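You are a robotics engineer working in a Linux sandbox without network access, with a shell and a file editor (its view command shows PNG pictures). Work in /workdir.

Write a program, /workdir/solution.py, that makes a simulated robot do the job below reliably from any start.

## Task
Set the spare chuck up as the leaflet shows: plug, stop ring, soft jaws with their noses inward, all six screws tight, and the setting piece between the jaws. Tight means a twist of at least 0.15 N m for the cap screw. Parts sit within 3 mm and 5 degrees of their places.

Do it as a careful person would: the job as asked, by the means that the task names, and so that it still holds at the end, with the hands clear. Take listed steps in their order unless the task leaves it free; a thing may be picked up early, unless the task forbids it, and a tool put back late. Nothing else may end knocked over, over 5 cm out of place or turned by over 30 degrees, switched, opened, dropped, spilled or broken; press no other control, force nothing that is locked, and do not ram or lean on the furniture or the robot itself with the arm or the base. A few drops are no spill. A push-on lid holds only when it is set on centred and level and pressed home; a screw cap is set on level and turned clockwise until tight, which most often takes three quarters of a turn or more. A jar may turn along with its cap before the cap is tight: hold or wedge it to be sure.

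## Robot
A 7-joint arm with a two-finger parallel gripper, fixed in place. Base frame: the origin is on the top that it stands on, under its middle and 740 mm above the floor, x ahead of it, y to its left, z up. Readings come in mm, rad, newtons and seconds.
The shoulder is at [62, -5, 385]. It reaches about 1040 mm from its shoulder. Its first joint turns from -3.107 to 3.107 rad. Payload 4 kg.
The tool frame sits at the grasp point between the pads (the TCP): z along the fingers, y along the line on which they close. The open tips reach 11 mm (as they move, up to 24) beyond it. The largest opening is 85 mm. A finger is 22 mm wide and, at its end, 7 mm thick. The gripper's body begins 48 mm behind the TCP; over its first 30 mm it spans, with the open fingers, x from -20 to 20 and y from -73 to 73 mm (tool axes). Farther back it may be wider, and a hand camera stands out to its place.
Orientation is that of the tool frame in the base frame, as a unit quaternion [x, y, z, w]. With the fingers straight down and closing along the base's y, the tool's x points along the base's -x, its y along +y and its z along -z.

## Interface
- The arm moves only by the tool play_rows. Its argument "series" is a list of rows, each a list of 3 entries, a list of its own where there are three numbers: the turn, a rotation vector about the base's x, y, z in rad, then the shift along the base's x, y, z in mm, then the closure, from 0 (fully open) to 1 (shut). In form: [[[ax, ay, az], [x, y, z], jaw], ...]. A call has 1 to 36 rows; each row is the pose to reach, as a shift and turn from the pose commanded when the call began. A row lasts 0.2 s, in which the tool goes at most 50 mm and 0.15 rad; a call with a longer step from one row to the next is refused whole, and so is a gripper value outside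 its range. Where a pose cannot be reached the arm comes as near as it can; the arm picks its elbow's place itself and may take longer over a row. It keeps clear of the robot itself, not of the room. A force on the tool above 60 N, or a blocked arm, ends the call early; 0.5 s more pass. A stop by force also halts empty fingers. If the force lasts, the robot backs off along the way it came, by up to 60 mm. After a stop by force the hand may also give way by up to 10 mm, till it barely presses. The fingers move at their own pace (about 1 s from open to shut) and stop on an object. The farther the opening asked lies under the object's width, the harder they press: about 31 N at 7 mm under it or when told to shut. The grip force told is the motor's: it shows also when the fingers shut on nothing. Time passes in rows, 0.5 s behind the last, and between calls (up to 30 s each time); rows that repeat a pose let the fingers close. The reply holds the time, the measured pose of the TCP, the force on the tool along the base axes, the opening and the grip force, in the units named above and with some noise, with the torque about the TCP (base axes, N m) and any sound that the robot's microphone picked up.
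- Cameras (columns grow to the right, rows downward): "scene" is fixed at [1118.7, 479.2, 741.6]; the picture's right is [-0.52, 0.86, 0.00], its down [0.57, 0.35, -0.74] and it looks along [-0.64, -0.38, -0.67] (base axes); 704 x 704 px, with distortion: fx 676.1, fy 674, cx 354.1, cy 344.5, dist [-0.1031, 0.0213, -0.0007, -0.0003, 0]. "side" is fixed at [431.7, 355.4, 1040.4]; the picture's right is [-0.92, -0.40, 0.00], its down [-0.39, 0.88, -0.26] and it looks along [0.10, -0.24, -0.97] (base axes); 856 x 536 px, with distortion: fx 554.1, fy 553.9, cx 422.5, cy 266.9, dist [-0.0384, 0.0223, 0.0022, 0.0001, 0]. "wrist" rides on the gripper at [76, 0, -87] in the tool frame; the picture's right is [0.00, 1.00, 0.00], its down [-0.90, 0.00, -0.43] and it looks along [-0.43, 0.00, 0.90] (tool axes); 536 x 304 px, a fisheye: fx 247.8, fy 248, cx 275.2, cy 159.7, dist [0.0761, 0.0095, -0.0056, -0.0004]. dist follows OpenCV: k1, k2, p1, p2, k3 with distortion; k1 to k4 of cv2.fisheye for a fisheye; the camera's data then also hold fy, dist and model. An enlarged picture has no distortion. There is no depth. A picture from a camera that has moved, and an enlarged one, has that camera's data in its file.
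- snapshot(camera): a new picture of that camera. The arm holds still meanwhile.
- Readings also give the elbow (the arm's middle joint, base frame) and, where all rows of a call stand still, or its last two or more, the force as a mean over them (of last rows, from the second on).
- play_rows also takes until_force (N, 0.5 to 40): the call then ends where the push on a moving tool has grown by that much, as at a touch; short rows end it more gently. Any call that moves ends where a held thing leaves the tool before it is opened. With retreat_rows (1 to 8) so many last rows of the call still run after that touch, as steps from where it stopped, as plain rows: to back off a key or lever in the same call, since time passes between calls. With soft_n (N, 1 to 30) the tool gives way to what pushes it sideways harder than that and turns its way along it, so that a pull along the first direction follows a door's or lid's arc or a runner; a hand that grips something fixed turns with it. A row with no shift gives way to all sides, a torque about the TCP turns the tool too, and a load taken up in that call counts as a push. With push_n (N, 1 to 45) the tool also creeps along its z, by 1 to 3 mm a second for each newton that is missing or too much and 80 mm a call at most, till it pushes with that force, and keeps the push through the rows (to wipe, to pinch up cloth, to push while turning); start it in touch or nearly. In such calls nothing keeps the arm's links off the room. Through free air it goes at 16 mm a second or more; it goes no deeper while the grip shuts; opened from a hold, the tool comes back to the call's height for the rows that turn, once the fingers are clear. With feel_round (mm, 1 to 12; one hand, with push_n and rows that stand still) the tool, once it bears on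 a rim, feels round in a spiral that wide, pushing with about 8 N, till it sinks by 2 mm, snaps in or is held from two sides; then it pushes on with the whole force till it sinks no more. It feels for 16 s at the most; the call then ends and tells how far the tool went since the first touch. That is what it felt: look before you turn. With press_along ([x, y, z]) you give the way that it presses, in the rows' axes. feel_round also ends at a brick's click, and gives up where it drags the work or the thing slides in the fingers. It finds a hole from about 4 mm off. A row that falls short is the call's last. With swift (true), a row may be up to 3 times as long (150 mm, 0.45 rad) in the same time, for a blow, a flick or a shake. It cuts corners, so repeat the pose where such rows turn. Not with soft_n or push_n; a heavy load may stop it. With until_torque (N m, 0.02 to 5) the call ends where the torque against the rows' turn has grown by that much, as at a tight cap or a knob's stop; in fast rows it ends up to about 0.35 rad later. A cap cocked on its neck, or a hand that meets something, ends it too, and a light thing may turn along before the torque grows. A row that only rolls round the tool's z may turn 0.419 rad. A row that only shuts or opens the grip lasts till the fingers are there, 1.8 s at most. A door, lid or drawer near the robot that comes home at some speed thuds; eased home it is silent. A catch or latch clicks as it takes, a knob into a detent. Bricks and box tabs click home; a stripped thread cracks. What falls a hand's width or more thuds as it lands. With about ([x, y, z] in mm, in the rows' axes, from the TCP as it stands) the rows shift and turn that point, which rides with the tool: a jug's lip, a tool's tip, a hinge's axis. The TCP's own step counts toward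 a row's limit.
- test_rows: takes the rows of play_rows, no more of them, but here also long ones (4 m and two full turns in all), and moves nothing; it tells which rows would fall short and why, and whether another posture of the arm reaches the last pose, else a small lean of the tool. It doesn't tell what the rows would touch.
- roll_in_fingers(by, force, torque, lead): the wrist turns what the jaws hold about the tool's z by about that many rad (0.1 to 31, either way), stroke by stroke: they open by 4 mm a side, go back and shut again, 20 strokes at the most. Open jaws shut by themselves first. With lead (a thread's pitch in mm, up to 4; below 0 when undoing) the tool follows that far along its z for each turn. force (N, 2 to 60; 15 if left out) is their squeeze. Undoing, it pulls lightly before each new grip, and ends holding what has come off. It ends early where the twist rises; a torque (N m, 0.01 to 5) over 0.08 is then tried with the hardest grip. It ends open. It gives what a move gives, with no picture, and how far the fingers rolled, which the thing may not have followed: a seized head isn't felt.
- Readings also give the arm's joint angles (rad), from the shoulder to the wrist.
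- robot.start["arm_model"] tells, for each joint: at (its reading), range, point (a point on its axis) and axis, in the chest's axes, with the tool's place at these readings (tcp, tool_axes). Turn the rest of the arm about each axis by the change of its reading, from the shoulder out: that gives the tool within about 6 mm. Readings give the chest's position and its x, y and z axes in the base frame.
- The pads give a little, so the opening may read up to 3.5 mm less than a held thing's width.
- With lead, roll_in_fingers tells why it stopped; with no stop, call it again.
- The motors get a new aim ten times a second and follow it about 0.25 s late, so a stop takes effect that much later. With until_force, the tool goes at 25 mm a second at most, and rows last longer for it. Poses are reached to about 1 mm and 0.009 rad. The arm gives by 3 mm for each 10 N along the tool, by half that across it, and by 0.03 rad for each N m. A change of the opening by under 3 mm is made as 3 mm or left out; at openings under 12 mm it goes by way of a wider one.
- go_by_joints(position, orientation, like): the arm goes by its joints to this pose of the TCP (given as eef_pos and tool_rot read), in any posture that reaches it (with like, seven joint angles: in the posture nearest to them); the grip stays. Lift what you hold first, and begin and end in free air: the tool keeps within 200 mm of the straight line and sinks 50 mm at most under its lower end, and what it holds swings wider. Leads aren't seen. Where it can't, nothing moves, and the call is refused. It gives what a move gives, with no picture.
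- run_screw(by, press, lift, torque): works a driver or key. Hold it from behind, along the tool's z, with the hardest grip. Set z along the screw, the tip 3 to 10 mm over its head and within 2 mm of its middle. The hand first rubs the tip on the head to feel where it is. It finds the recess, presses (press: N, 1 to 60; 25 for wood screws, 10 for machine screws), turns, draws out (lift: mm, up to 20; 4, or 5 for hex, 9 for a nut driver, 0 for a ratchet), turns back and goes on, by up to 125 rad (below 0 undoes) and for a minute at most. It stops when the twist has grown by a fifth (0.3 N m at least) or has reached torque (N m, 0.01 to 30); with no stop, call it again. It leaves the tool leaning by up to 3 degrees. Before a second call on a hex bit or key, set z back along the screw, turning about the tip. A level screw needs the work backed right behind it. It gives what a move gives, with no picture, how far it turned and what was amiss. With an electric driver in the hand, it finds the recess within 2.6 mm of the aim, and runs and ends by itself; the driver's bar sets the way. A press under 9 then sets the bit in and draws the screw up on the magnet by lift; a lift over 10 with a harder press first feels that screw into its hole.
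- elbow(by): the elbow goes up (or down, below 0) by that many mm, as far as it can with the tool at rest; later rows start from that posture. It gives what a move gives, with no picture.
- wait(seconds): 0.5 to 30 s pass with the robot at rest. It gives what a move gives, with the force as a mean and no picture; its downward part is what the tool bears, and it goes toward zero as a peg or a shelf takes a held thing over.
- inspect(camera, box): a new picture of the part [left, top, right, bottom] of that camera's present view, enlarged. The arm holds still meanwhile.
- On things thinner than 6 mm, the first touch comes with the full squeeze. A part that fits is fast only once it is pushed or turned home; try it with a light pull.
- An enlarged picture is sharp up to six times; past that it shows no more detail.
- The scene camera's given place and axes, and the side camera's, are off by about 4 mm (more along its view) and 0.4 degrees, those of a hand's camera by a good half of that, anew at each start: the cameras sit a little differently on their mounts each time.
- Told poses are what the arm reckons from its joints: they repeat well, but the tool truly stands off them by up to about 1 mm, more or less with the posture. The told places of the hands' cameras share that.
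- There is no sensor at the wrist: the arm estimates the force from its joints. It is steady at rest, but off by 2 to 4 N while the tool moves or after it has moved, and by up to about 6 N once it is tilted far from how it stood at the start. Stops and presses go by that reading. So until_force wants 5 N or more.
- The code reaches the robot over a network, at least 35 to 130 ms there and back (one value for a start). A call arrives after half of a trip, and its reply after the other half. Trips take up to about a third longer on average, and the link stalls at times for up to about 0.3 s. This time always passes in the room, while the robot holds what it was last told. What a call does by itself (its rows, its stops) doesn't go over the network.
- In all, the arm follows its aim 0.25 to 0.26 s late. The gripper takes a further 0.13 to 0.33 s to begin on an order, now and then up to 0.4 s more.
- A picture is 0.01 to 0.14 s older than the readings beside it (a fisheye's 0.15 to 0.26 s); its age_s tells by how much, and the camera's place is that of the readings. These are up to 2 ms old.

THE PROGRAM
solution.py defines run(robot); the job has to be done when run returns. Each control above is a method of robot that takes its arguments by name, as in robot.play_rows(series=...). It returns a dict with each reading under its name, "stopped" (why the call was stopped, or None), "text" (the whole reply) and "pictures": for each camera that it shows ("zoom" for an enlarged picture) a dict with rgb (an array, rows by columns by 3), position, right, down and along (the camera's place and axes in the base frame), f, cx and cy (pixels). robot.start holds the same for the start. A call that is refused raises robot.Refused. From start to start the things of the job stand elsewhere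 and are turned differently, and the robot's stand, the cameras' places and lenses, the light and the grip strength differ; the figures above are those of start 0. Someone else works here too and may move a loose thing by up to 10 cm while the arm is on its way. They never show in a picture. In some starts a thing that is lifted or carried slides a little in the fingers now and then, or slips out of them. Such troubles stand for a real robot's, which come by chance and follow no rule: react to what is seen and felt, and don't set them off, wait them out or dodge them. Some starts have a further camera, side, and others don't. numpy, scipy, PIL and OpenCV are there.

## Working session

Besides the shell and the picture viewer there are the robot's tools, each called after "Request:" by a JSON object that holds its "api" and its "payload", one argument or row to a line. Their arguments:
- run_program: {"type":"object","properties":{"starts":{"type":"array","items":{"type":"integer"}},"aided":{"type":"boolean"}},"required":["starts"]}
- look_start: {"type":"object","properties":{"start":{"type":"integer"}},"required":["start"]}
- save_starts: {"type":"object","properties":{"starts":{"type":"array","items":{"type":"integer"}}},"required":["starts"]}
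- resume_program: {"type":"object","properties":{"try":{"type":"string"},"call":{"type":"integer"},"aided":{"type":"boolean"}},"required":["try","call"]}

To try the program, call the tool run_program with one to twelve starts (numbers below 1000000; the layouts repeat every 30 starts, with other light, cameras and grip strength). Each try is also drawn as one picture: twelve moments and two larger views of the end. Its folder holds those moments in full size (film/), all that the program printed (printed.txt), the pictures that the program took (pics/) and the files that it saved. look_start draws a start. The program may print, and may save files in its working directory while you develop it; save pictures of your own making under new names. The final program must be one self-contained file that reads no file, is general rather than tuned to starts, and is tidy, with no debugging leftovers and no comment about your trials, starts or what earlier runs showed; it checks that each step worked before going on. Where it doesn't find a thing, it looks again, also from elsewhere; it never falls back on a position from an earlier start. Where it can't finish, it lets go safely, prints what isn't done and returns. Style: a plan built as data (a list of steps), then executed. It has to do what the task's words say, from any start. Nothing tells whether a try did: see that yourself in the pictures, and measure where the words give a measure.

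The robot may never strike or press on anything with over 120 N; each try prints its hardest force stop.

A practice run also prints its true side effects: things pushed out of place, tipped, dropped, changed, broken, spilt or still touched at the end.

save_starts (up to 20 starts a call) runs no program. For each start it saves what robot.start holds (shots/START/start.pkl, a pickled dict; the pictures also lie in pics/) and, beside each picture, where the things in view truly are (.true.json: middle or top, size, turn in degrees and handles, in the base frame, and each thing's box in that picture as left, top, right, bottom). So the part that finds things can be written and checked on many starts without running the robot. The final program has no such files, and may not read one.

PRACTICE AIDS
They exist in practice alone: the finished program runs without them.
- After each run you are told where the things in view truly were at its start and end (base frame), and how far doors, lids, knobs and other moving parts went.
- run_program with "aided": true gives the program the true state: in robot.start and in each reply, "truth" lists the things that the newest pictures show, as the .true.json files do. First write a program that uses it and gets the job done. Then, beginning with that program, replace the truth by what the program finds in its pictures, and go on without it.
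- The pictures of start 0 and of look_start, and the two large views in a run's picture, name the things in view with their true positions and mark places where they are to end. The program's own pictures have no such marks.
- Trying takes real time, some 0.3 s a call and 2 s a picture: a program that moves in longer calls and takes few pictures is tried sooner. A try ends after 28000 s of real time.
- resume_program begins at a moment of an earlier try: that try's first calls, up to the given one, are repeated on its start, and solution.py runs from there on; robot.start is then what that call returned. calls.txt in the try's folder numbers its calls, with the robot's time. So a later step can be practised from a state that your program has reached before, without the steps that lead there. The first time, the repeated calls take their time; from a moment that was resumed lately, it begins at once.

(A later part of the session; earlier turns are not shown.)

View /workdir/runs/048_start500/film.png

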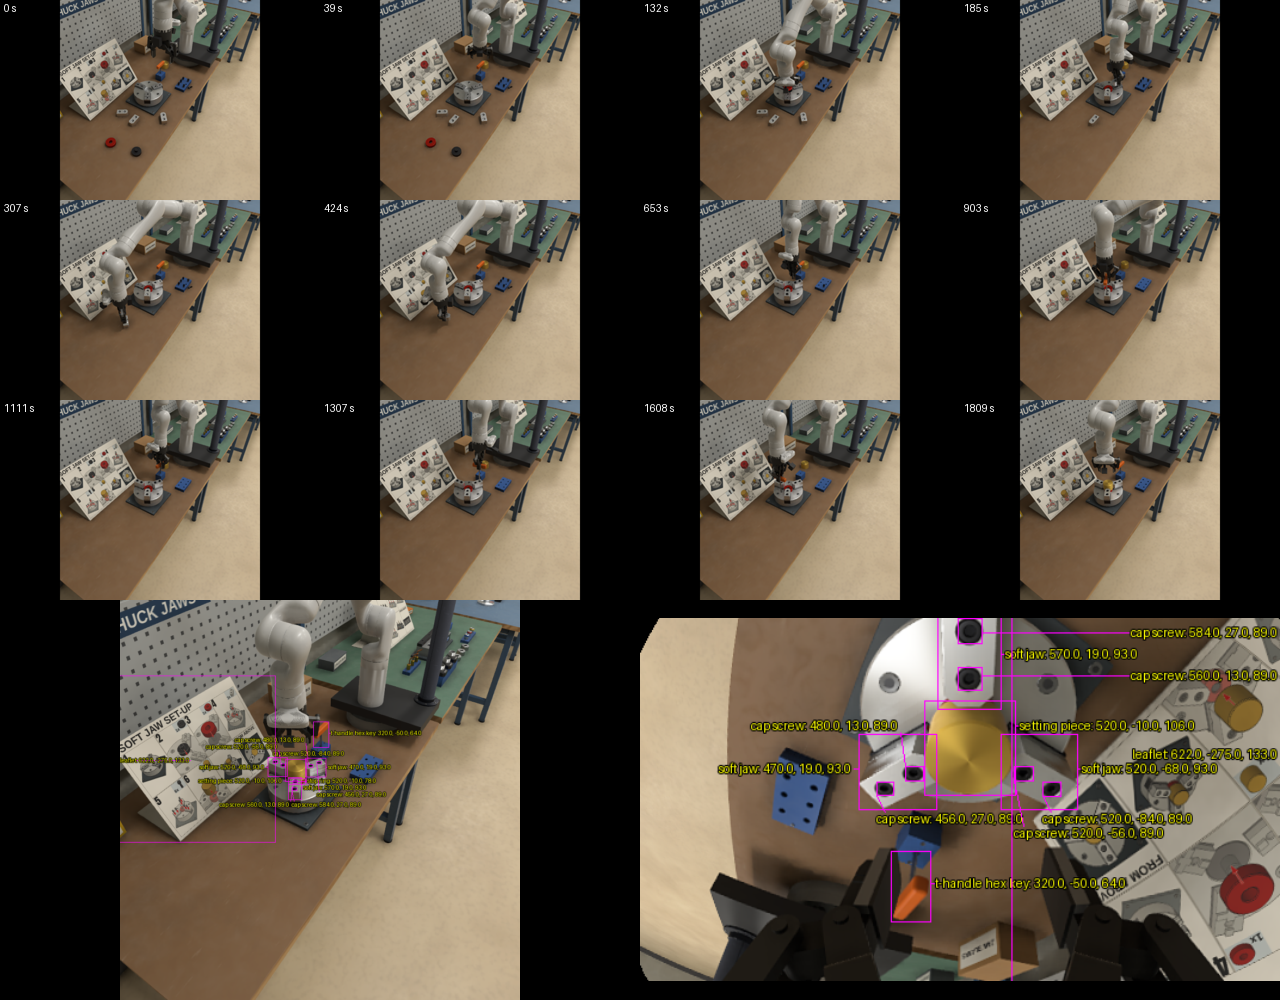

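```bash
cd /workdir && sed -n 430,614p runs/048_start523/log.txt | cut -c1-210
```

```text
== tighten screw 2  (call 335, t 610, wall 873)
    #336 t617.6 go_b [519.5  33.8 244.6] yaw-77 tilt-0 e[0.  0.1 0.7] F[-1.2, -0.5, -0.1] Mz0.01 w18.0 g21 q3,7[-0.   1.7]  
    #337 t619.4 play6 [519.2  33.7 205.4] yaw-77 tilt-0 e[-0.3 -0.  -0.5] F[-2.0, -1.3, 0.1] Mz0.05 w18.0 g21 q3,7[-0.   1.7]  
    #338 t622.1 play12 [519.9  33.7 184. ] yaw-77 tilt-0 e[ 0.4 -0.  12.1] F[-2.0, -0.6, 1.6] Mz0.13 w18.0 g21 q3,7[-0.   1.7] stopped in row 11: the force on the tool changed by as much as was ask 
  touch_off [519.46  33.73  69.99] yaw 103 height 0.1
    #339 t623.1 play2 [519.4  33.8 244.5] yaw-77 tilt-0 e[-0.1  0.1  0.5] F[-0.1, -0.6, -1.6] Mz-0.04 w18.0 g21 q3,7[-0.   1.7]  
    #340 t625.1 play7 [583.5  27.3 228.4] yaw-77 tilt-0 e[-0.2  0.   0.1] F[-1.0, -0.4, 0.2] Mz0.06 w18.0 g21 q3,7[-0.   1.7]  
    #341 t626.6 play5 [584.5  26.8 224.1] yaw-77 tilt-0 e[ 0.8 -0.5  8.2] F[-0.7, -1.0, 0.9] Mz0.04 w18.0 g21 q3,7[-0.   1.7] stopped in row 5: the force on the tool changed by as much as was aske 
  tap [583.63  27.31 106.85] yaw 103 height 3.2
    #342 t628.4 play6 [584.   27.7 228.2] yaw-67 tilt-0 e[ 0.3  0.4 -0.1] F[-0.2, -1.9, -0.6] Mz0.02 w18.0 g21 q3,7[-0.1  1.9]  
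    #343 t629.9 play5 [584.1  27.2 224.1] yaw-67 tilt-0 e[ 0.4 -0.1  8.2] F[0.3, -2.1, 2.0] Mz0.11 w18.0 g21 q3,7[-0.1  1.9] stopped in row 4: the force on the tool changed by as much as was aske 
  tap [583.63  27.31 106.85] yaw 113 height 3.2
    #344 t631.7 play6 [583.9  27.4 228.4] yaw-57 tilt-0 e[0.2 0.1 0.1] F[1.0, -1.4, 0.0] Mz-0.02 w18.0 g21 q3,7[-0.1  2. ]  
    #345 t633.2 play5 [584.3  26.8 224.3] yaw-57 tilt-0 e[ 0.6 -0.5  8.4] F[0.3, -1.7, 0.8] Mz0.06 w18.0 g20 q3,7[-0.1  2. ] stopped in row 5: the force on the tool changed by as much as was aske 
  tap [583.63  27.31 106.85] yaw 123 height 3.4
    #346 t635.0 play6 [583.7  27.7 227.6] yaw-47 tilt-0 e[ 0.   0.4 -0.7] F[0.0, -1.4, -0.2] Mz0.07 w18.0 g21 q3,7[-0.2  2.2]  
    #347 t636.4 play5 [584.3  26.9 223.9] yaw-47 tilt0 e[ 0.6 -0.4  8. ] F[-0.1, -1.3, 1.2] Mz0.10 w18.0 g21 q3,7[-0.2  2.2] stopped in row 4: the force on the tool changed by as much as was aske 
  tap [583.63  27.31 106.85] yaw 133 height 3.0
    #348 t639.2 play11 [583.6  27.4 228.1] yaw-87 tilt-0 e[-0.   0.1 -0.2] F[0.2, -1.4, 0.7] Mz0.02 w18.0 g20 q3,7[-0.   1.6]  
    #349 t640.6 play5 [584.3  26.7 223.8] yaw-87 tilt-0 e[ 0.7 -0.6  7.9] F[-0.1, -1.5, 2.2] Mz0.08 w18.0 g21 q3,7[-0.   1.6] stopped in row 4: the force on the tool changed by as much as was aske 
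  tap [583.63  27.31 106.85] yaw 93 height 2.9
    #350 t642.4 play6 [583.7  27.1 228.2] yaw-97 tilt-0 e[ 0.1 -0.2 -0.1] F[0.2, -1.0, 0.2] Mz0.08 w18.0 g21 q3,7[0.  1.4]  
    #351 t644.0 play5 [583.9  27.  223.7] yaw-97 tilt0 e[ 0.3 -0.3  7.8] F[0.6, -1.9, 0.9] Mz0.15 w18.0 g20 q3,7[0.  1.4] stopped in row 5: the force on the tool changed by as much as was aske 
  tap [583.63  27.31 106.85] yaw 83 height 2.8
    #352 t646.1 play8 [584.5  27.3 227.9] yaw-77 tilt0 e[-0.1  0.  -0.4] F[0.1, -0.9, 0.6] Mz-0.01 w18.0 g20 q3,7[-0.1  1.7]  
    #353 t647.4 play5 [584.5  26.8 227.4] yaw-77 tilt0 e[-0.1 -0.5 11.5] F[0.4, -1.3, 0.8] Mz0.01 w18.0 g21 q3,7[-0.1  1.7] stopped in row 4: the force on the tool changed by as much as was aske 
  tap [584.53  27.31 106.85] yaw 103 height 6.5
    #354 t649.6 play8 [518.9  33.6 205.8] yaw-77 tilt0 e[-0.6 -0.1 -0.2] F[0.2, -1.3, 0.2] Mz0.08 w18.0 g21 q3,7[-0.1  1.7]  
    #355 t651.7 play12 [519.8  33.3 191.6] yaw-77 tilt0 e[ 0.3 -0.4 19.6] F[-0.6, -1.0, 1.7] Mz0.10 w18.0 g20 q3,7[-0.1  1.7] stopped in row 8: the force on the tool changed by as much as was aske 
  touch_off [519.46  33.73  69.99] yaw 103 height 7.6
    #356 t652.7 play2 [519.   33.7 251.9] yaw-77 tilt0 e[-0.5 -0.   0.3] F[-0.7, -0.4, 0.3] Mz-0.07 w18.0 g21 q3,7[-0.1  1.7]  
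    #357 t654.7 play7 [584.   27.1 235.8] yaw-72 tilt0 e[ 0.3 -0.2 -0.1] F[-1.5, -1.4, 0.3] Mz0.03 w18.0 g21 q3,7[-0.1  1.8]  
    #358 t656.2 play5 [584.6  26.6 231.7] yaw-72 tilt0 e[ 0.9 -0.7  8.2] F[-0.5, -1.3, 1.0] Mz0.05 w18.0 g21 q3,7[-0.1  1.8] stopped in row 5: the force on the tool changed by as much as was aske 
  tap [583.63  27.31 106.85] yaw 108 height 3.2
    #359 t658.0 play6 [583.5  27.3 235.5] yaw-62 tilt0 e[-0.2  0.  -0.4] F[0.1, -0.7, -0.2] Mz0.03 w18.0 g21 q3,7[-0.2  1.9]  
    #360 t659.5 play5 [584.3  26.7 232. ] yaw-62 tilt0 e[ 0.6 -0.6  8.5] F[0.2, -1.3, 1.0] Mz0.07 w18.0 g21 q3,7[-0.2  1.9] stopped in row 5: the force on the tool changed by as much as was aske 
  tap [583.63  27.31 106.85] yaw 118 height 3.5
    #361 t661.3 play6 [583.4  27.  235.5] yaw-52 tilt0 e[-0.3 -0.3 -0.4] F[0.1, -1.1, 0.2] Mz0.05 w18.0 g21 q3,7[-0.2  2. ]  
    #362 t662.9 play5 [584.3  26.7 231.8] yaw-52 tilt0 e[ 0.6 -0.6  8.3] F[0.0, -1.1, 1.0] Mz0.14 w18.0 g21 q3,7[-0.2  2. ] stopped in row 5: the force on the tool changed by as much as was aske 
  tap [583.63  27.31 106.85] yaw 128 height 3.3
    #363 t664.6 play6 [584.1  27.1 235.8] yaw-42 tilt0 e[ 0.4 -0.2 -0.1] F[-0.2, -0.9, -0.2] Mz0.10 w18.0 g21 q3,7[-0.3  2.2]  
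    #364 t666.3 play5 [584.3  26.9 231.6] yaw-42 tilt0 e[ 0.6 -0.4  8.1] F[-1.0, -1.1, 1.5] Mz0.08 w18.0 g20 q3,7[-0.3  2.2] stopped in row 4: the force on the tool changed by as much as was aske 
  tap [583.63  27.31 106.85] yaw 138 height 3.1
    #365 t669.0 play11 [584.2  27.4 235.9] yaw-82 tilt0 e[0.5 0.1 0. ] F[-1.6, 0.4, -0.9] Mz0.05 w18.0 g21 q3,7[-0.1  1.6]  
    #366 t670.6 play5 [583.7  27.  231.6] yaw-82 tilt0 e[ 0.  -0.3  8.1] F[-0.9, 0.5, 0.6] Mz0.12 w18.0 g21 q3,7[-0.1  1.6] stopped in row 5: the force on the tool changed by as much as was aske 
  tap [583.63  27.31 106.85] yaw 98 height 3.1
    #367 t672.4 play6 [584.1  27.3 236. ] yaw-92 tilt-0 e[0.5 0.  0.1] F[-0.7, -1.6, -1.1] Mz-0.03 w18.0 g21 q3,7[-0.1  1.5]  
    #368 t674.1 play5 [584.1  26.6 228.2] yaw-92 tilt0 e[ 0.5 -0.7  4.7] F[-0.6, -2.8, 0.6] Mz0.06 w18.0 g21 q3,7[-0.1  1.4] stopped in row 5: the force on the tool changed by as much as was aske 
  tap [583.63  27.31 106.85] yaw 88 height -0.3
    #369 t680.7 play30 [584.   27.  227.5] yaw21 tilt0 e[ 0.3 -0.3  0.2] F[-0.2, -2.4, 0.4] Mz0.09 w18.0 g21 q3,7[ 1.  -2.2]  
    #370 t681.9 play3 [583.8  27.5 255.2] yaw21 tilt0 e[ 0.1  0.2 -0.1] F[-0.5, -2.2, -1.2] Mz-0.04 w18.0 g21 q3,7[ 1.  -2.3]  
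  regrip z121.6
    #371 t689.1 go_b [319.2 -50.  221.8] yaw-195 tilt-0 e[-0.2  0.2  0.2] F[0.7, -1.1, 0.5] Mz0.12 w18.0 g21 q3,7[ 0. -0.]  
    #372 t690.3 play3 [318.5 -50.2 174.7] yaw-195 tilt-0 e[-0.9  0.   0.1] F[-0.4, -1.0, 0.1] Mz0.14 w18.0 g20 q3,7[ 0. -0.]  
    #373 t691.6 play4 [319.1 -50.3 165.6] yaw-195 tilt-0 e[-0.3 -0.1 -0. ] F[-0.1, -1.5, 1.0] Mz0.13 w18.0 g21 q3,7[ 0. -0.]  
    #374 t695.0 play14 [319.6 -50.  127.6] yaw-195 tilt-0 e[0.2 0.2 2.5] F[-0.7, -1.2, 8.4] Mz0.08 w18.0 g20 q3,7[ 0. -0.]  
    #375 t696.6 play1 [319.4 -50.  127.6] yaw-195 tilt-0 e[-0.   0.2  2.5] F[-0.3, -1.3, 1.9] Mz0.08 w25.2 g0 q3,7[ 0. -0.]  
    #376 t697.8 play3 [319.4 -50.6 170.2] yaw-195 tilt-0 e[-0.  -0.4  0.1] F[-0.1, -0.4, -0.4] Mz0.05 w25.2 g0 q3,7[ 0. -0.]  
  plan KEY_IN_STAND w18 [319.5 -50.2 114.3] yaw-195 tilt-0 -> KEY_IN_STAND [320. -50.   6.] drop0 cpu0.0
    #377 t698.7 go_b [319.8 -50.4 159.1] yaw-195 tilt-0 e[ 0.4 -0.2 -0.2] F[-0.6, -0.5, 2.2] Mz0.18 w25.2 g0 q3,7[ 0. -0.]  
    #378 t699.9 play1 [319.8 -50.4 159.1] yaw-195 tilt-0 e[ 0.4 -0.2 -0.2] F[-0.7, -0.4, 2.0] Mz0.18 w32.0 g0 q3,7[ 0. -0.]  
  o064 examine KEY q0.80 at [320.24 -52.72   6.  ] rv[  0.    0.  -14.6] d[ 0.73 -2.51  0.  ] dr[0.  0.  0.1] 
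  plan KEY_IN_STAND w18 [320.2 -52.7 114.3] yaw-195 tilt0 -> KEY_IN_STAND [320. -50.   6.] drop0 cpu0.0
    #380 t702.9 play10 [320.3 -52.7 114.5] yaw-195 tilt-0 e[0.1 0.  0.2] F[-0.3, -0.7, 0.4] Mz0.06 w32.0 g0 q3,7[ 0. -0.]  
    #381 t704.1 play1 [320.2 -52.3 114.3] yaw-195 tilt0 e[-0.   0.4 -0. ] F[-0.1, 0.5, -0.2] Mz0.07 w18.0 g21 q3,7[ 0. -0.]  
    #382 t705.3 play3 [320.3 -52.7 154.6] yaw-195 tilt-0 e[0.1 0.  0.3] F[-1.1, -0.8, -1.1] Mz0.06 w17.7 g21 q3,7[ 0. -0.]  
    #383 t706.1 play1 [320.4 -52.5 160.4] yaw-195 tilt-0 e[0.2 0.2 0.1] F[-0.6, -1.1, -0.8] Mz-0.02 w17.7 g21 q3,7[ 0. -0.]  
    #384 t709.2 go_b [321.  -52.6 166.2] yaw-240 tilt0 e[ 0.4 -0.2 -0.1] F[-0.5, -1.2, -1.6] Mz0.00 w17.7 g21 q3,7[-0.  -0.9]  
    #385 t710.3 wait [320.8 -52.5 166.2] yaw-240 tilt0 e[ 0.2 -0.1 -0.1] F[-0.4, -1.6, -1.3] Mz0.00 w17.7 g21 q3,7[-0.  -0.9]  
  o065 sight_key KEY q0.95 at [320.21 -51.59  57.47] rv[  0.3   0.4 -59.6] d[-0.73 -0.03  0.44] dr[ 0.2 -0.4 -0.3] 
    #387 t720.8 go_b [320.3 -52.7 166.3] yaw-60 tilt0 e[-0.5 -0.  -0. ] F[0.7, -1.3, 0.3] Mz0.06 w18.0 g21 q3,7[-0.   2.2]  
    #388 t721.9 wait [320.4 -52.8 166.3] yaw-60 tilt0 e[-0.4 -0.1 -0. ] F[0.6, -1.5, 0.4] Mz0.06 w18.0 g20 q3,7[-0.   2.2]  
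  o066 sight_key KEY q0.96 at [320.89 -53.26  54.17] rv[ -1.3   0.6 120.1] d[ 0.5  -0.01  3.85] dr[-0.1 -1.1 -0.3] 
    #390 t723.9 play2 [320.5 -52.8 210.7] yaw-60 tilt0 e[-0.3 -0.1  0.2] F[-0.7, -1.0, -1.5] Mz0.04 w18.0 g22 q3,7[-0.   2.3]  
    #391 t726.3 go_b [520.   32.9 239.8] yaw-77 tilt-1 e[ 0.4 -0.1 -0.6] F[-2.2, -1.1, 0.0] Mz0.06 w18.0 g21 q3,7[-0.   1.7]  
    #392 t728.1 play6 [519.6  32.9 202.3] yaw-77 tilt-1 e[ 0.  -0.1 -0.1] F[-0.8, -0.4, 0.0] Mz0.05 w18.0 g20 q3,7[-0.   1.7]  
    #393 t730.6 play12 [519.2  33.1 181.7] yaw-77 tilt-1 e[-0.4  0.1 13.3] F[-0.3, -1.5, 2.4] Mz0.13 w18.0 g21 q3,7[-0.   1.7] stopped in row 10: the force on the tool changed by as much as was ask 
  touch_off [519.46  33.73  69.99] yaw 103 height 1.3
    #394 t731.6 play2 [519.5  33.2 242. ] yaw-77 tilt-1 e[-0.1  0.2  0.3] F[-0.3, -1.0, -1.1] Mz0.01 w18.0 g20 q3,7[-0.   1.7]  
    #395 t733.6 play7 [584.   26.1 226.1] yaw-77 tilt-0 e[ 0.2 -0.5  1.3] F[-0.8, -2.3, 3.4] Mz0.12 w18.0 g21 q3,7[-0.   1.7]  
    #396 t734.9 play5 [584.2  26.3 226.1] yaw-77 tilt-0 e[ 0.4 -0.3 13.7] F[-1.0, -1.3, 0.9] Mz0.14 w18.0 g21 q3,7[-0.   1.7] stopped in row 3: the force on the tool changed by as much as was aske 
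  tap [583.63  27.31 105.68] yaw 103 height 8.7
    #397 t737.1 play8 [519.7  32.5 203. ] yaw-77 tilt-1 e[ 0.1 -0.5 -0.7] F[-0.4, -1.2, -0.1] Mz0.11 w18.0 g21 q3,7[-0.1  1.7]  
    #398 t739.4 play12 [519.7  32.7 186.6] yaw-77 tilt-1 e[ 0.1 -0.3 16.9] F[-0.1, -0.3, 1.3] Mz0.08 w18.0 g21 q3,7[-0.1  1.7] stopped in row 8: the force on the tool changed by as much as was aske 
  touch_off [519.46  33.73  69.99] yaw 103 height 4.9
    #399 t740.4 play2 [519.3  33.  247.2] yaw-77 tilt-1 e[-0.3 -0.   0.6] F[-0.9, -0.9, -0.8] Mz0.11 w18.0 g21 q3,7[-0.1  1.7]  
    #400 t742.4 play7 [583.9  26.5 229.8] yaw-72 tilt-1 e[ 0.1 -0.1  0.1] F[-1.1, -0.7, 0.3] Mz0.14 w18.0 g21 q3,7[-0.1  1.8]  
    #401 t743.7 play5 [584.2  26.5 227.1] yaw-72 tilt-1 e[ 0.4 -0.1  9.8] F[-1.2, -1.1, 1.2] Mz0.14 w18.0 g20 q3,7[-0.1  1.8] stopped in row 4: the force on the tool changed by as much as was aske 
  tap [583.63  27.31 105.68] yaw 108 height 4.8
    #402 t745.5 play6 [583.9  27.  229.8] yaw-62 tilt-1 e[-0.   0.4  0.1] F[-0.6, -1.1, 0.0] Mz0.06 w18.0 g20 q3,7[-0.1  1.9]  
    #403 t746.9 play5 [584.1  27.  227.1] yaw-62 tilt-1 e[0.2 0.4 9.8] F[-0.2, -0.9, 0.2] Mz0.16 w18.0 g21 q3,7[-0.1  1.9] stopped in row 4: the force on the tool changed by as much as was aske 
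  tap [583.63  27.31 105.68] yaw 118 height 4.8
    #404 t748.7 play6 [584.4  26.8 229.8] yaw-52 tilt-1 e[0.3 0.1 0.1] F[-0.5, -2.0, -0.8] Mz0.08 w18.0 g21 q3,7[-0.2  2.1]  
    #405 t750.2 play5 [584.6  25.7 226. ] yaw-52 tilt-1 e[ 0.5 -1.   8.7] F[0.1, -1.9, 0.0] Mz0.10 w18.0 g21 q3,7[-0.2  2.1] stopped in row 5: the force on the tool changed by as much as was aske 
  tap [583.63  27.31 105.68] yaw 128 height 3.7
    #406 t752.0 play6 [584.4  26.5 229.6] yaw-42 tilt-1 e[ 0.2 -0.3 -0.1] F[0.0, -0.6, -0.1] Mz0.12 w18.0 g21 q3,7[-0.2  2.2]  
    #407 t753.5 play5 [584.7  26.4 225.9] yaw-42 tilt-1 e[ 0.5 -0.4  8.6] F[0.3, -1.5, 0.5] Mz0.16 w18.0 g21 q3,7[-0.2  2.2] stopped in row 5: the force on the tool changed by as much as was aske 
  tap [583.63  27.31 105.68] yaw 138 height 3.6
    #408 t756.3 play11 [583.5  27.  229.8] yaw-82 tilt-1 e[-0.2  0.4  0.1] F[-0.2, -1.9, 0.5] Mz0.04 w18.0 g21 q3,7[-0.1  1.6]  
    #409 t757.5 play5 [583.9  26.9 227.2] yaw-82 tilt-1 e[0.2 0.3 9.9] F[-0.3, -1.0, 1.9] Mz0.07 w18.0 g21 q3,7[-0.1  1.6] stopped in row 3: the force on the tool changed by as much as was aske 
  tap [583.63  27.31 105.68] yaw 98 height 4.9
    #410 t759.3 play6 [583.7  26.7 230.2] yaw-92 tilt-1 e[0.1 0.1 0.5] F[-0.4, -0.6, -0.6] Mz0.11 w18.0 g21 q3,7[-0.   1.5]  
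    #411 t761.1 play5 [583.9  26.3 222.5] yaw-92 tilt-0 e[ 0.3 -0.3  5.2] F[0.3, -1.4, 0.5] Mz0.10 w18.0 g21 q3,7[-0.   1.5] stopped in row 5: the force on the tool changed by as much as was aske 
  tap [583.63  27.31 105.68] yaw 88 height 0.2
    #412 t767.6 play30 [584.8  27.2 221.8] yaw21 tilt-1 e[ 0.5 -0.3  0.2] F[1.7, -2.0, -0.1] Mz0.13 w18.0 g21 q3,7[ 1.1 -2.2]  
    #413 t774.8 play33 [583.6  26.5 229.7] yaw-92 tilt-1 e[ 0.  -0.1  0.7] F[-0.4, -1.1, 1.5] Mz0.10 w18.0 g21 q3,7[-0.   1.5]  
    #414 t776.4 play5 [583.5  26.7 229.7] yaw-92 tilt-1 e[-0.1  0.1  0.7] F[0.0, -1.0, 2.1] Mz0.09 w18.0 g21 q3,7[-0.   1.5]  
    #415 t777.6 play5 [583.5  26.7 229.6] yaw-92 tilt-1 e[-0.1  0.1 13. ] F[0.2, -1.0, 1.9] Mz0.10 w18.0 g20 q3,7[-0.   1.5] stopped in row 3: the force on the tool changed by as much as was aske 
  tap [583.63  27.31 105.03] yaw 88 height 8.0
    #416 t779.8 play8 [519.3  33.6 208.1] yaw-92 tilt-1 e[-0.1  0.6 -0.5] F[-0.6, 0.5, 1.3] Mz0.17 w18.0 g22 q3,7[-0.1  1.4]  
    #417 t782.2 play12 [519.5  32.9 190.2] yaw-92 tilt-1 e[ 0.1 -0.1 15.6] F[0.4, 0.2, 1.5] Mz0.13 w18.0 g21 q3,7[-0.1  1.4] stopped in row 9: the force on the tool changed by as much as was aske 
  touch_off [519.46  33.73  69.99] yaw 88 height 3.6
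    #418 t783.4 play2 [519.1  33.3 249.9] yaw-92 tilt-1 e[-0.3  0.3 -0.3] F[-0.5, -0.4, -1.6] Mz0.00 w18.0 g21 q3,7[-0.1  1.4]  
    #419 t785.3 play7 [583.3  26.6 232.3] yaw-92 tilt-1 e[-0.3  0.  -0.3] F[-0.9, -1.6, 1.5] Mz0.18 w18.0 g21 q3,7[-0.1  1.5]  
    #420 t787.1 play5 [583.8  26.  224.9] yaw-92 tilt-0 e[ 0.2 -0.6  4.7] F[-0.6, -1.6, 2.2] Mz0.13 w18.0 g21 q3,7[-0.1  1.5] stopped in row 5: the force on the tool changed by as much as was aske 
  tap [583.63  27.31 105.03] yaw 88 height -0.3
    #421 t793.7 play30 [584.9  28.  224.5] yaw22 tilt-1 e[0.6 0.5 0.5] F[1.3, -1.0, 0.9] Mz0.15 w18.0 g21 q3,7[ 1.  -2.2]  
    #422 t794.9 play3 [584.2  27.6 252.1] yaw21 tilt-1 e[-0.1  0.1  0.1] F[-0.6, -1.2, -1.9] Mz0.05 w18.0 g20 q3,7[ 1.  -2.3]  
  regrip z120.2
    #423 t802.2 go_b [318.3 -50.1 248.1] yaw-195 tilt-1 e[-0.5 -0.1 -0.1] F[0.4, -0.9, -0.3] Mz0.09 w18.0 g21 q3,7[ 0.  -0.1]  
    #424 t803.6 play4 [318.8 -49.9 172.7] yaw-195 tilt-1 e[ 0.   0.1 -0.5] F[0.5, -1.6, 0.3] Mz0.14 w18.0 g21 q3,7[ 0.  -0.1]  
    #425 t805.0 play4 [318.3 -50.  164.2] yaw-195 tilt-1 e[-0.5 -0.  -0. ] F[0.1, -0.9, 0.6] Mz0.10 w18.0 g21 q3,7[ 0.  -0.1]  
    #426 t808.6 play14 [319.  -50.3 126.4] yaw-195 tilt-1 e[ 0.2 -0.3  2.7] F[0.2, -0.3, 2.4] Mz0.22 w18.0 g21 q3,7[ 0.  -0.1] stopped in row 14: the force on the tool changed by as much as was ask 
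    #427 t809.6 play1 [318.9 -50.3 126.3] yaw-195 tilt-1 e[ 0.1 -0.3 -0.1] F[0.2, -0.6, 1.9] Mz0.23 w25.2 g0 q3,7[ 0.  -0.1]  
    #428 t810.8 play3 [318.9 -49.4 171.3] yaw-195 tilt-1 e[ 0.1  0.6 -0.1] F[-0.4, -0.6, -0.7] Mz0.05 w25.2 g0 q3,7[ 0.  -0.1]  
  plan KEY_IN_STAND w18 [319.5 -50.2 114.3] yaw-195 tilt-0 -> KEY_IN_STAND [320. -50.   6.] drop0 cpu0.0
    #429 t811.7 go_b [319.4 -49.7 159.3] yaw-195 tilt-0 e[-0.   0.5 -0. ] F[0.2, -0.6, 1.6] Mz0.16 w25.2 g0 q3,7[ 0.  -0.1]  
    #430 t813.1 play1 [319.6 -50.1 159.5] yaw-195 tilt-0 e[0.2 0.1 0.2] F[0.2, -0.4, 1.1] Mz0.13 w32.0 g0 q3,7[ 0.  -0.1]  
  o067 examine KEY q0.81 at [319.46 -49.67   6.  ] rv[ -0.   -0.  -14.6] d[-0.05  0.54 -0.  ] dr[-0.  -0.   0.1] 
  plan KEY_IN_STAND w18 [319.5 -49.7 114.3] yaw-195 tilt-0 -> KEY_IN_STAND [320. -50.   6.] drop0 cpu0.0
    #432 t816.1 play10 [319.1 -49.6 114.4] yaw-195 tilt-0 e[-0.4  0.1  0.1] F[-0.1, -1.0, 1.4] Mz0.21 w32.0 g0 q3,7[ 0.  -0.1]  
    #433 t817.5 play1 [319.2 -49.6 114.5] yaw-195 tilt-0 e[-0.3  0.1  0.2] F[0.2, -0.9, 1.2] Mz0.21 w18.0 g21 q3,7[ 0.  -0.1]  
    #434 t818.7 play3 [319.3 -50.4 154.5] yaw-195 tilt-0 e[-0.2 -0.7  0.2] F[0.2, -0.3, -1.1] Mz0.01 w18.0 g21 q3,7[ 0.  -0.1]  
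    #435 t819.6 play1 [319.1 -49.6 160.5] yaw-195 tilt-0 e[-0.4  0.1  0. ] F[0.7, -1.1, -1.4] Mz0.01 w18.0 g21 q3,7[ 0.  -0.1]  
    #436 t822.7 go_b [319.8 -50.3 167.1] yaw-240 tilt-0 e[0.2 0.2 0.6] F[-0.2, -0.9, -0.5] Mz0.08 w18.0 g21 q3,7[ 0.  -0.8]  
    #437 t823.8 wait [319.7 -50.2 167. ] yaw-240 tilt-0 e[0.1 0.3 0.5] F[-0.2, -0.8, -0.5] Mz0.07 w18.0 g21 q3,7[ 0.  -0.8]  
  o068 sight_key KEY q0.96 at [319.82 -50.34  58.36] rv[ -0.1  -0.2 -59.9] d[-0.3  -0.01  0.14] dr[ 0.   0.2 -0.2] 
    #439 t834.3 go_b [319.5 -51.2 166. ] yaw-61 tilt-0 e[-0.4 -0.3 -0.5] F[-1.2, -0.7, 0.0] Mz0.05 w17.7 g20 q3,7[-0.   2.2]  
    #440 t835.4 wait [319.5 -51.2 166.1] yaw-61 tilt-0 e[-0.4 -0.3 -0.4] F[-1.1, -0.8, 0.2] Mz0.05 w17.7 g20 q3,7[-0.   2.2]  
  o069 sight_key KEY q0.92 at [318.92 -49.9   57.41] rv[ -0.2   0.1 119.7] d[ 1.29 -0.    0.19] dr[ 0.  -0.2 -0.2] 
    #442 t837.4 play2 [319.7 -50.9 208.7] yaw-60 tilt-0 e[-0.2  0.   0. ] F[0.1, -1.2, -0.2] Mz0.07 w17.7 g20 q3,7[-0.1  2.3]  
    #443 t839.9 go_b [520.1  33.2 238.7] yaw-77 tilt-0 e[0.5 0.2 0. ] F[-0.5, -0.3, 0.1] Mz0.09 w17.7 g21 q3,7[0.  1.7]  
    #444 t841.6 play6 [519.2  32.9 200.8] yaw-77 tilt-0 e[-0.4 -0.1  0.1] F[-0.6, 0.3, -0.1] Mz0.06 w17.7 g20 q3,7[0.  1.7]  
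    #445 t844.3 play12 [520.   32.9 178.2] yaw-77 tilt-0 e[ 0.4 -0.1 11.5] F[1.1, -0.7, 1.7] Mz0.08 w17.7 g21 q3,7[0.  1.7] stopped in row 10: the force on the tool changed by as much as was ask 
  touch_off [519.46  33.73  69.99] yaw 103 height -0.5
    #446 t845.3 play2 [519.1  32.8 238.7] yaw-77 tilt0 e[-0.5 -0.2  0.5] F[0.4, 0.3, -1.2] Mz0.15 w17.7 g21 q3,7[-0.   1.7]  
    #447 t847.3 play7 [583.4  26.5 218.7] yaw-77 tilt-0 e[-0.4 -0.  -0.7] F[0.3, -1.5, 0.4] Mz0.13 w17.7 g21 q3,7[-0.   1.7]  
    #448 t848.8 play5 [584.3  26.2 215.8] yaw-77 tilt0 e[ 0.5 -0.3  8.8] F[-0.5, -1.6, 0.6] Mz0.10 w17.7 g21 q3,7[-0.   1.7] stopped in row 5: the force on the tool changed by as much as was aske 
  tap [583.63  27.31 103.78] yaw 103 height 3.8
    #449 t850.6 play6 [583.6  26.9 219.3] yaw-67 tilt0 e[-0.3  0.3 -0.1] F[0.1, -0.5, -0.1] Mz0.12 w17.7 g21 q3,7[-0.1  1.9]  
    #450 t852.1 play5 [584.5  26.2 215.7] yaw-67 tilt0 e[ 0.6 -0.4  8.7] F[0.6, -0.2, 1.3] Mz0.14 w17.7 g21 q3,7[-0.1  1.9] stopped in row 4: the force on the tool changed by as much as was aske 
  tap [583.63  27.31 103.78] yaw 113 height 3.7
    #451 t853.9 play6 [584.   26.5 219.9] yaw-57 tilt0 e[-0.  -0.1  0.5] F[0.1, -0.4, -0.1] Mz0.01 w17.7 g20 q3,7[-0.1  2. ]  
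    #452 t855.4 play5 [584.4  26.5 216. ] yaw-57 tilt0 e[ 0.4 -0.1  9. ] F[0.7, -0.4, 1.7] Mz0.05 w17.7 g21 q3,7[-0.1  2. ] stopped in row 4: the force on the tool changed by as much as was aske 
  tap [583.63  27.31 103.78] yaw 123 height 4.0
    #453 t857.1 play6 [584.1  26.4 219.3] yaw-47 tilt0 e[-0.  -0.3 -0.1] F[-0.4, -0.9, -0.9] Mz0.04 w17.7 g21 q3,7[-0.2  2.2]  
    #454 t858.6 play5 [584.4  26.5 215.7] yaw-47 tilt0 e[ 0.3 -0.2  8.7] F[-0.4, -1.8, 0.7] Mz0.06 w17.7 g21 q3,7[-0.2  2.2] stopped in row 4: the force on the tool changed by as much as was aske 
  tap [583.63  27.31 103.78] yaw 133 height 3.7
    #455 t861.4 play11 [584.3  26.7 219.9] yaw-87 tilt-0 e[0.7 0.2 0.5] F[-0.4, -0.7, -1.1] Mz0.05 w17.7 g20 q3,7[0.  1.6]  
    #456 t862.8 play5 [584.1  26.2 215.1] yaw-87 tilt0 e[ 0.5 -0.3  8.1] F[1.0, -0.6, -1.1] Mz0.07 w17.7 g21 q3,7[0.  1.6] stopped in row 4: the force on the tool changed by as much as was aske 
  tap [583.63  27.31 103.78] yaw 93 height 3.1
    #457 t864.6 play6 [583.2  26.1 219.8] yaw-97 tilt-0 e[-0.3 -0.4  0.4] F[-0.2, -1.1, 0.1] Mz0.08 w17.7 g21 q3,7[0.  1.4]  
    #458 t866.4 play5 [583.9  26.2 212. ] yaw-97 tilt0 e[ 0.4 -0.3  5. ] F[-1.2, -2.2, 1.6] Mz0.14 w17.7 g21 q3,7[0.  1.4] stopped in row 5: the force on the tool changed by as much as was aske 
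  tap [583.63  27.31 103.78] yaw 83 height 0.0
    #459 t872.9 play30 [584.5  27.9 211.8] yaw17 tilt0 e[0.1 0.4 0.7] F[0.1, -2.5, 0.2] Mz0.10 w17.7 g20 q3,7[ 1.1 -2.2]  
    #460 t880.1 play33 [584.1  26.4 218.9] yaw-97 tilt-0 e[ 0.6 -0.1  0.4] F[-1.1, -0.7, -1.1] Mz0.09 w17.7 g21 q3,7[0.  1.4]  
    #461 t881.7 play5 [584.   26.4 218.8] yaw-97 tilt-0 e[ 0.5 -0.1  0.3] F[-1.4, -0.8, -0.7] Mz0.10 w17.7 g21 q3,7[0.  1.4]  
    #462 t883.5 play5 [584.   26.  211.5] yaw-97 tilt0 e[ 0.5 -0.5  5.4] F[-0.6, -1.0, 1.4] Mz0.19 w17.7 g20 q3,7[0.  1.4] stopped in row 5: the force on the tool changed by as much as was aske 
  tap [583.63  27.31 102.93] yaw 83 height 0.4
    #463 t890.1 play30 [584.5  27.7 211. ] yaw17 tilt0 e[0.1 0.2 0.4] F[0.4, -2.6, 0.6] Mz0.12 w17.7 g21 q3,7[ 1.1 -2.2]  
    #464 t897.4 play33 [583.2  26.2 217.9] yaw-97 tilt0 e[-0.3 -0.3 -0.1] F[-0.5, -0.2, -0.8] Mz0.08 w17.7 g21 q3,7[0.  1.4]  
    #465 t898.9 play5 [583.2  26.1 218.1] yaw-97 tilt0 e[-0.3 -0.4 -0.1] F[-0.6, 0.0, -0.9] Mz0.08 w17.7 g21 q3,7[0.  1.4]  
    #466 t900.7 play5 [583.8  26.1 210.8] yaw-97 tilt0 e[ 0.3 -0.4  5.2] F[-0.4, -0.4, 0.9] Mz0.15 w17.7 g21 q3,7[0.  1.4] stopped in row 5: the force on the tool changed by as much as was aske 
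  tap [583.63  27.31 102.43] yaw 83 height 0.2
    #467 t907.3 play30 [585.1  27.2 210.3] yaw16 tilt-0 e[ 0.7 -0.3  0.4] F[1.0, -1.8, 0.9] Mz0.07 w17.7 g21 q3,7[ 1.1 -2.2]  
    #468 t914.5 play33 [583.5  26.8 217.2] yaw-97 tilt0 e[-0.   0.3 -0.1] F[0.0, -0.7, -1.3] Mz0.12 w17.7 g21 q3,7[0.  1.4]  
    #469 t916.0 play5 [583.3  26.2 218.1] yaw-97 tilt0 e[-0.2 -0.3 -0.1] F[0.4, -0.7, -1.8] Mz0.10 w17.7 g21 q3,7[0.  1.4]  
    #470 t917.8 play5 [584.1  26.4 209.9] yaw-97 tilt0 e[ 0.6 -0.1  5. ] F[0.7, -1.0, 0.9] Mz0.10 w17.7 g21 q3,7[0.  1.4] stopped in row 5: the force on the tool changed by as much as was aske 
  tap [583.63  27.31 101.73] yaw 83 height -0.0
    #471 t923.2 play30 [583.7  28.2 209.7] yaw-267 tilt-0 e[-0.7  0.7  0.7] F[-0.2, -1.7, -0.1] Mz0.01 w18.0 g21 q3,7[ 0.8 -1.1] stopped in row 22: the torque grew by the amount asked; the commanded  
    #472 t924.2 play2 [583.7  27.9 209.7] yaw-262 tilt-0 e[ 0.2 -0.2  0.4] F[-0.1, -2.5, -0.6] Mz0.00 w18.0 g20 q3,7[ 0.8 -1. ]  
    #473 t925.5 play9 [583.8  28.2 209.7] yaw-270 tilt-0 e[-0.2  0.2  0.5] F[-1.0, -1.3, 1.2] Mz0.10 w18.0 g21 q3,7[ 0.8 -1.1] stopped in row 4: the torque grew by the amount asked; the commanded p 
    #474 t926.5 play2 [583.8  27.8 209.6] yaw-265 tilt0 e[ 0.2 -0.3  0.3] F[0.2, -0.9, 0.2] Mz0.10 w18.0 g21 q3,7[ 0.8 -1. ]  
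    #475 t927.6 play3 [583.8  27.7 237.2] yaw-265 tilt0 e[ 0.2 -0.4 -0.1] F[-0.1, -0.6, -0.6] Mz0.02 w18.0 g21 q3,7[ 0.8 -1.1]  
== tighten screw 3  (call 475, t 928, wall 1271)
```

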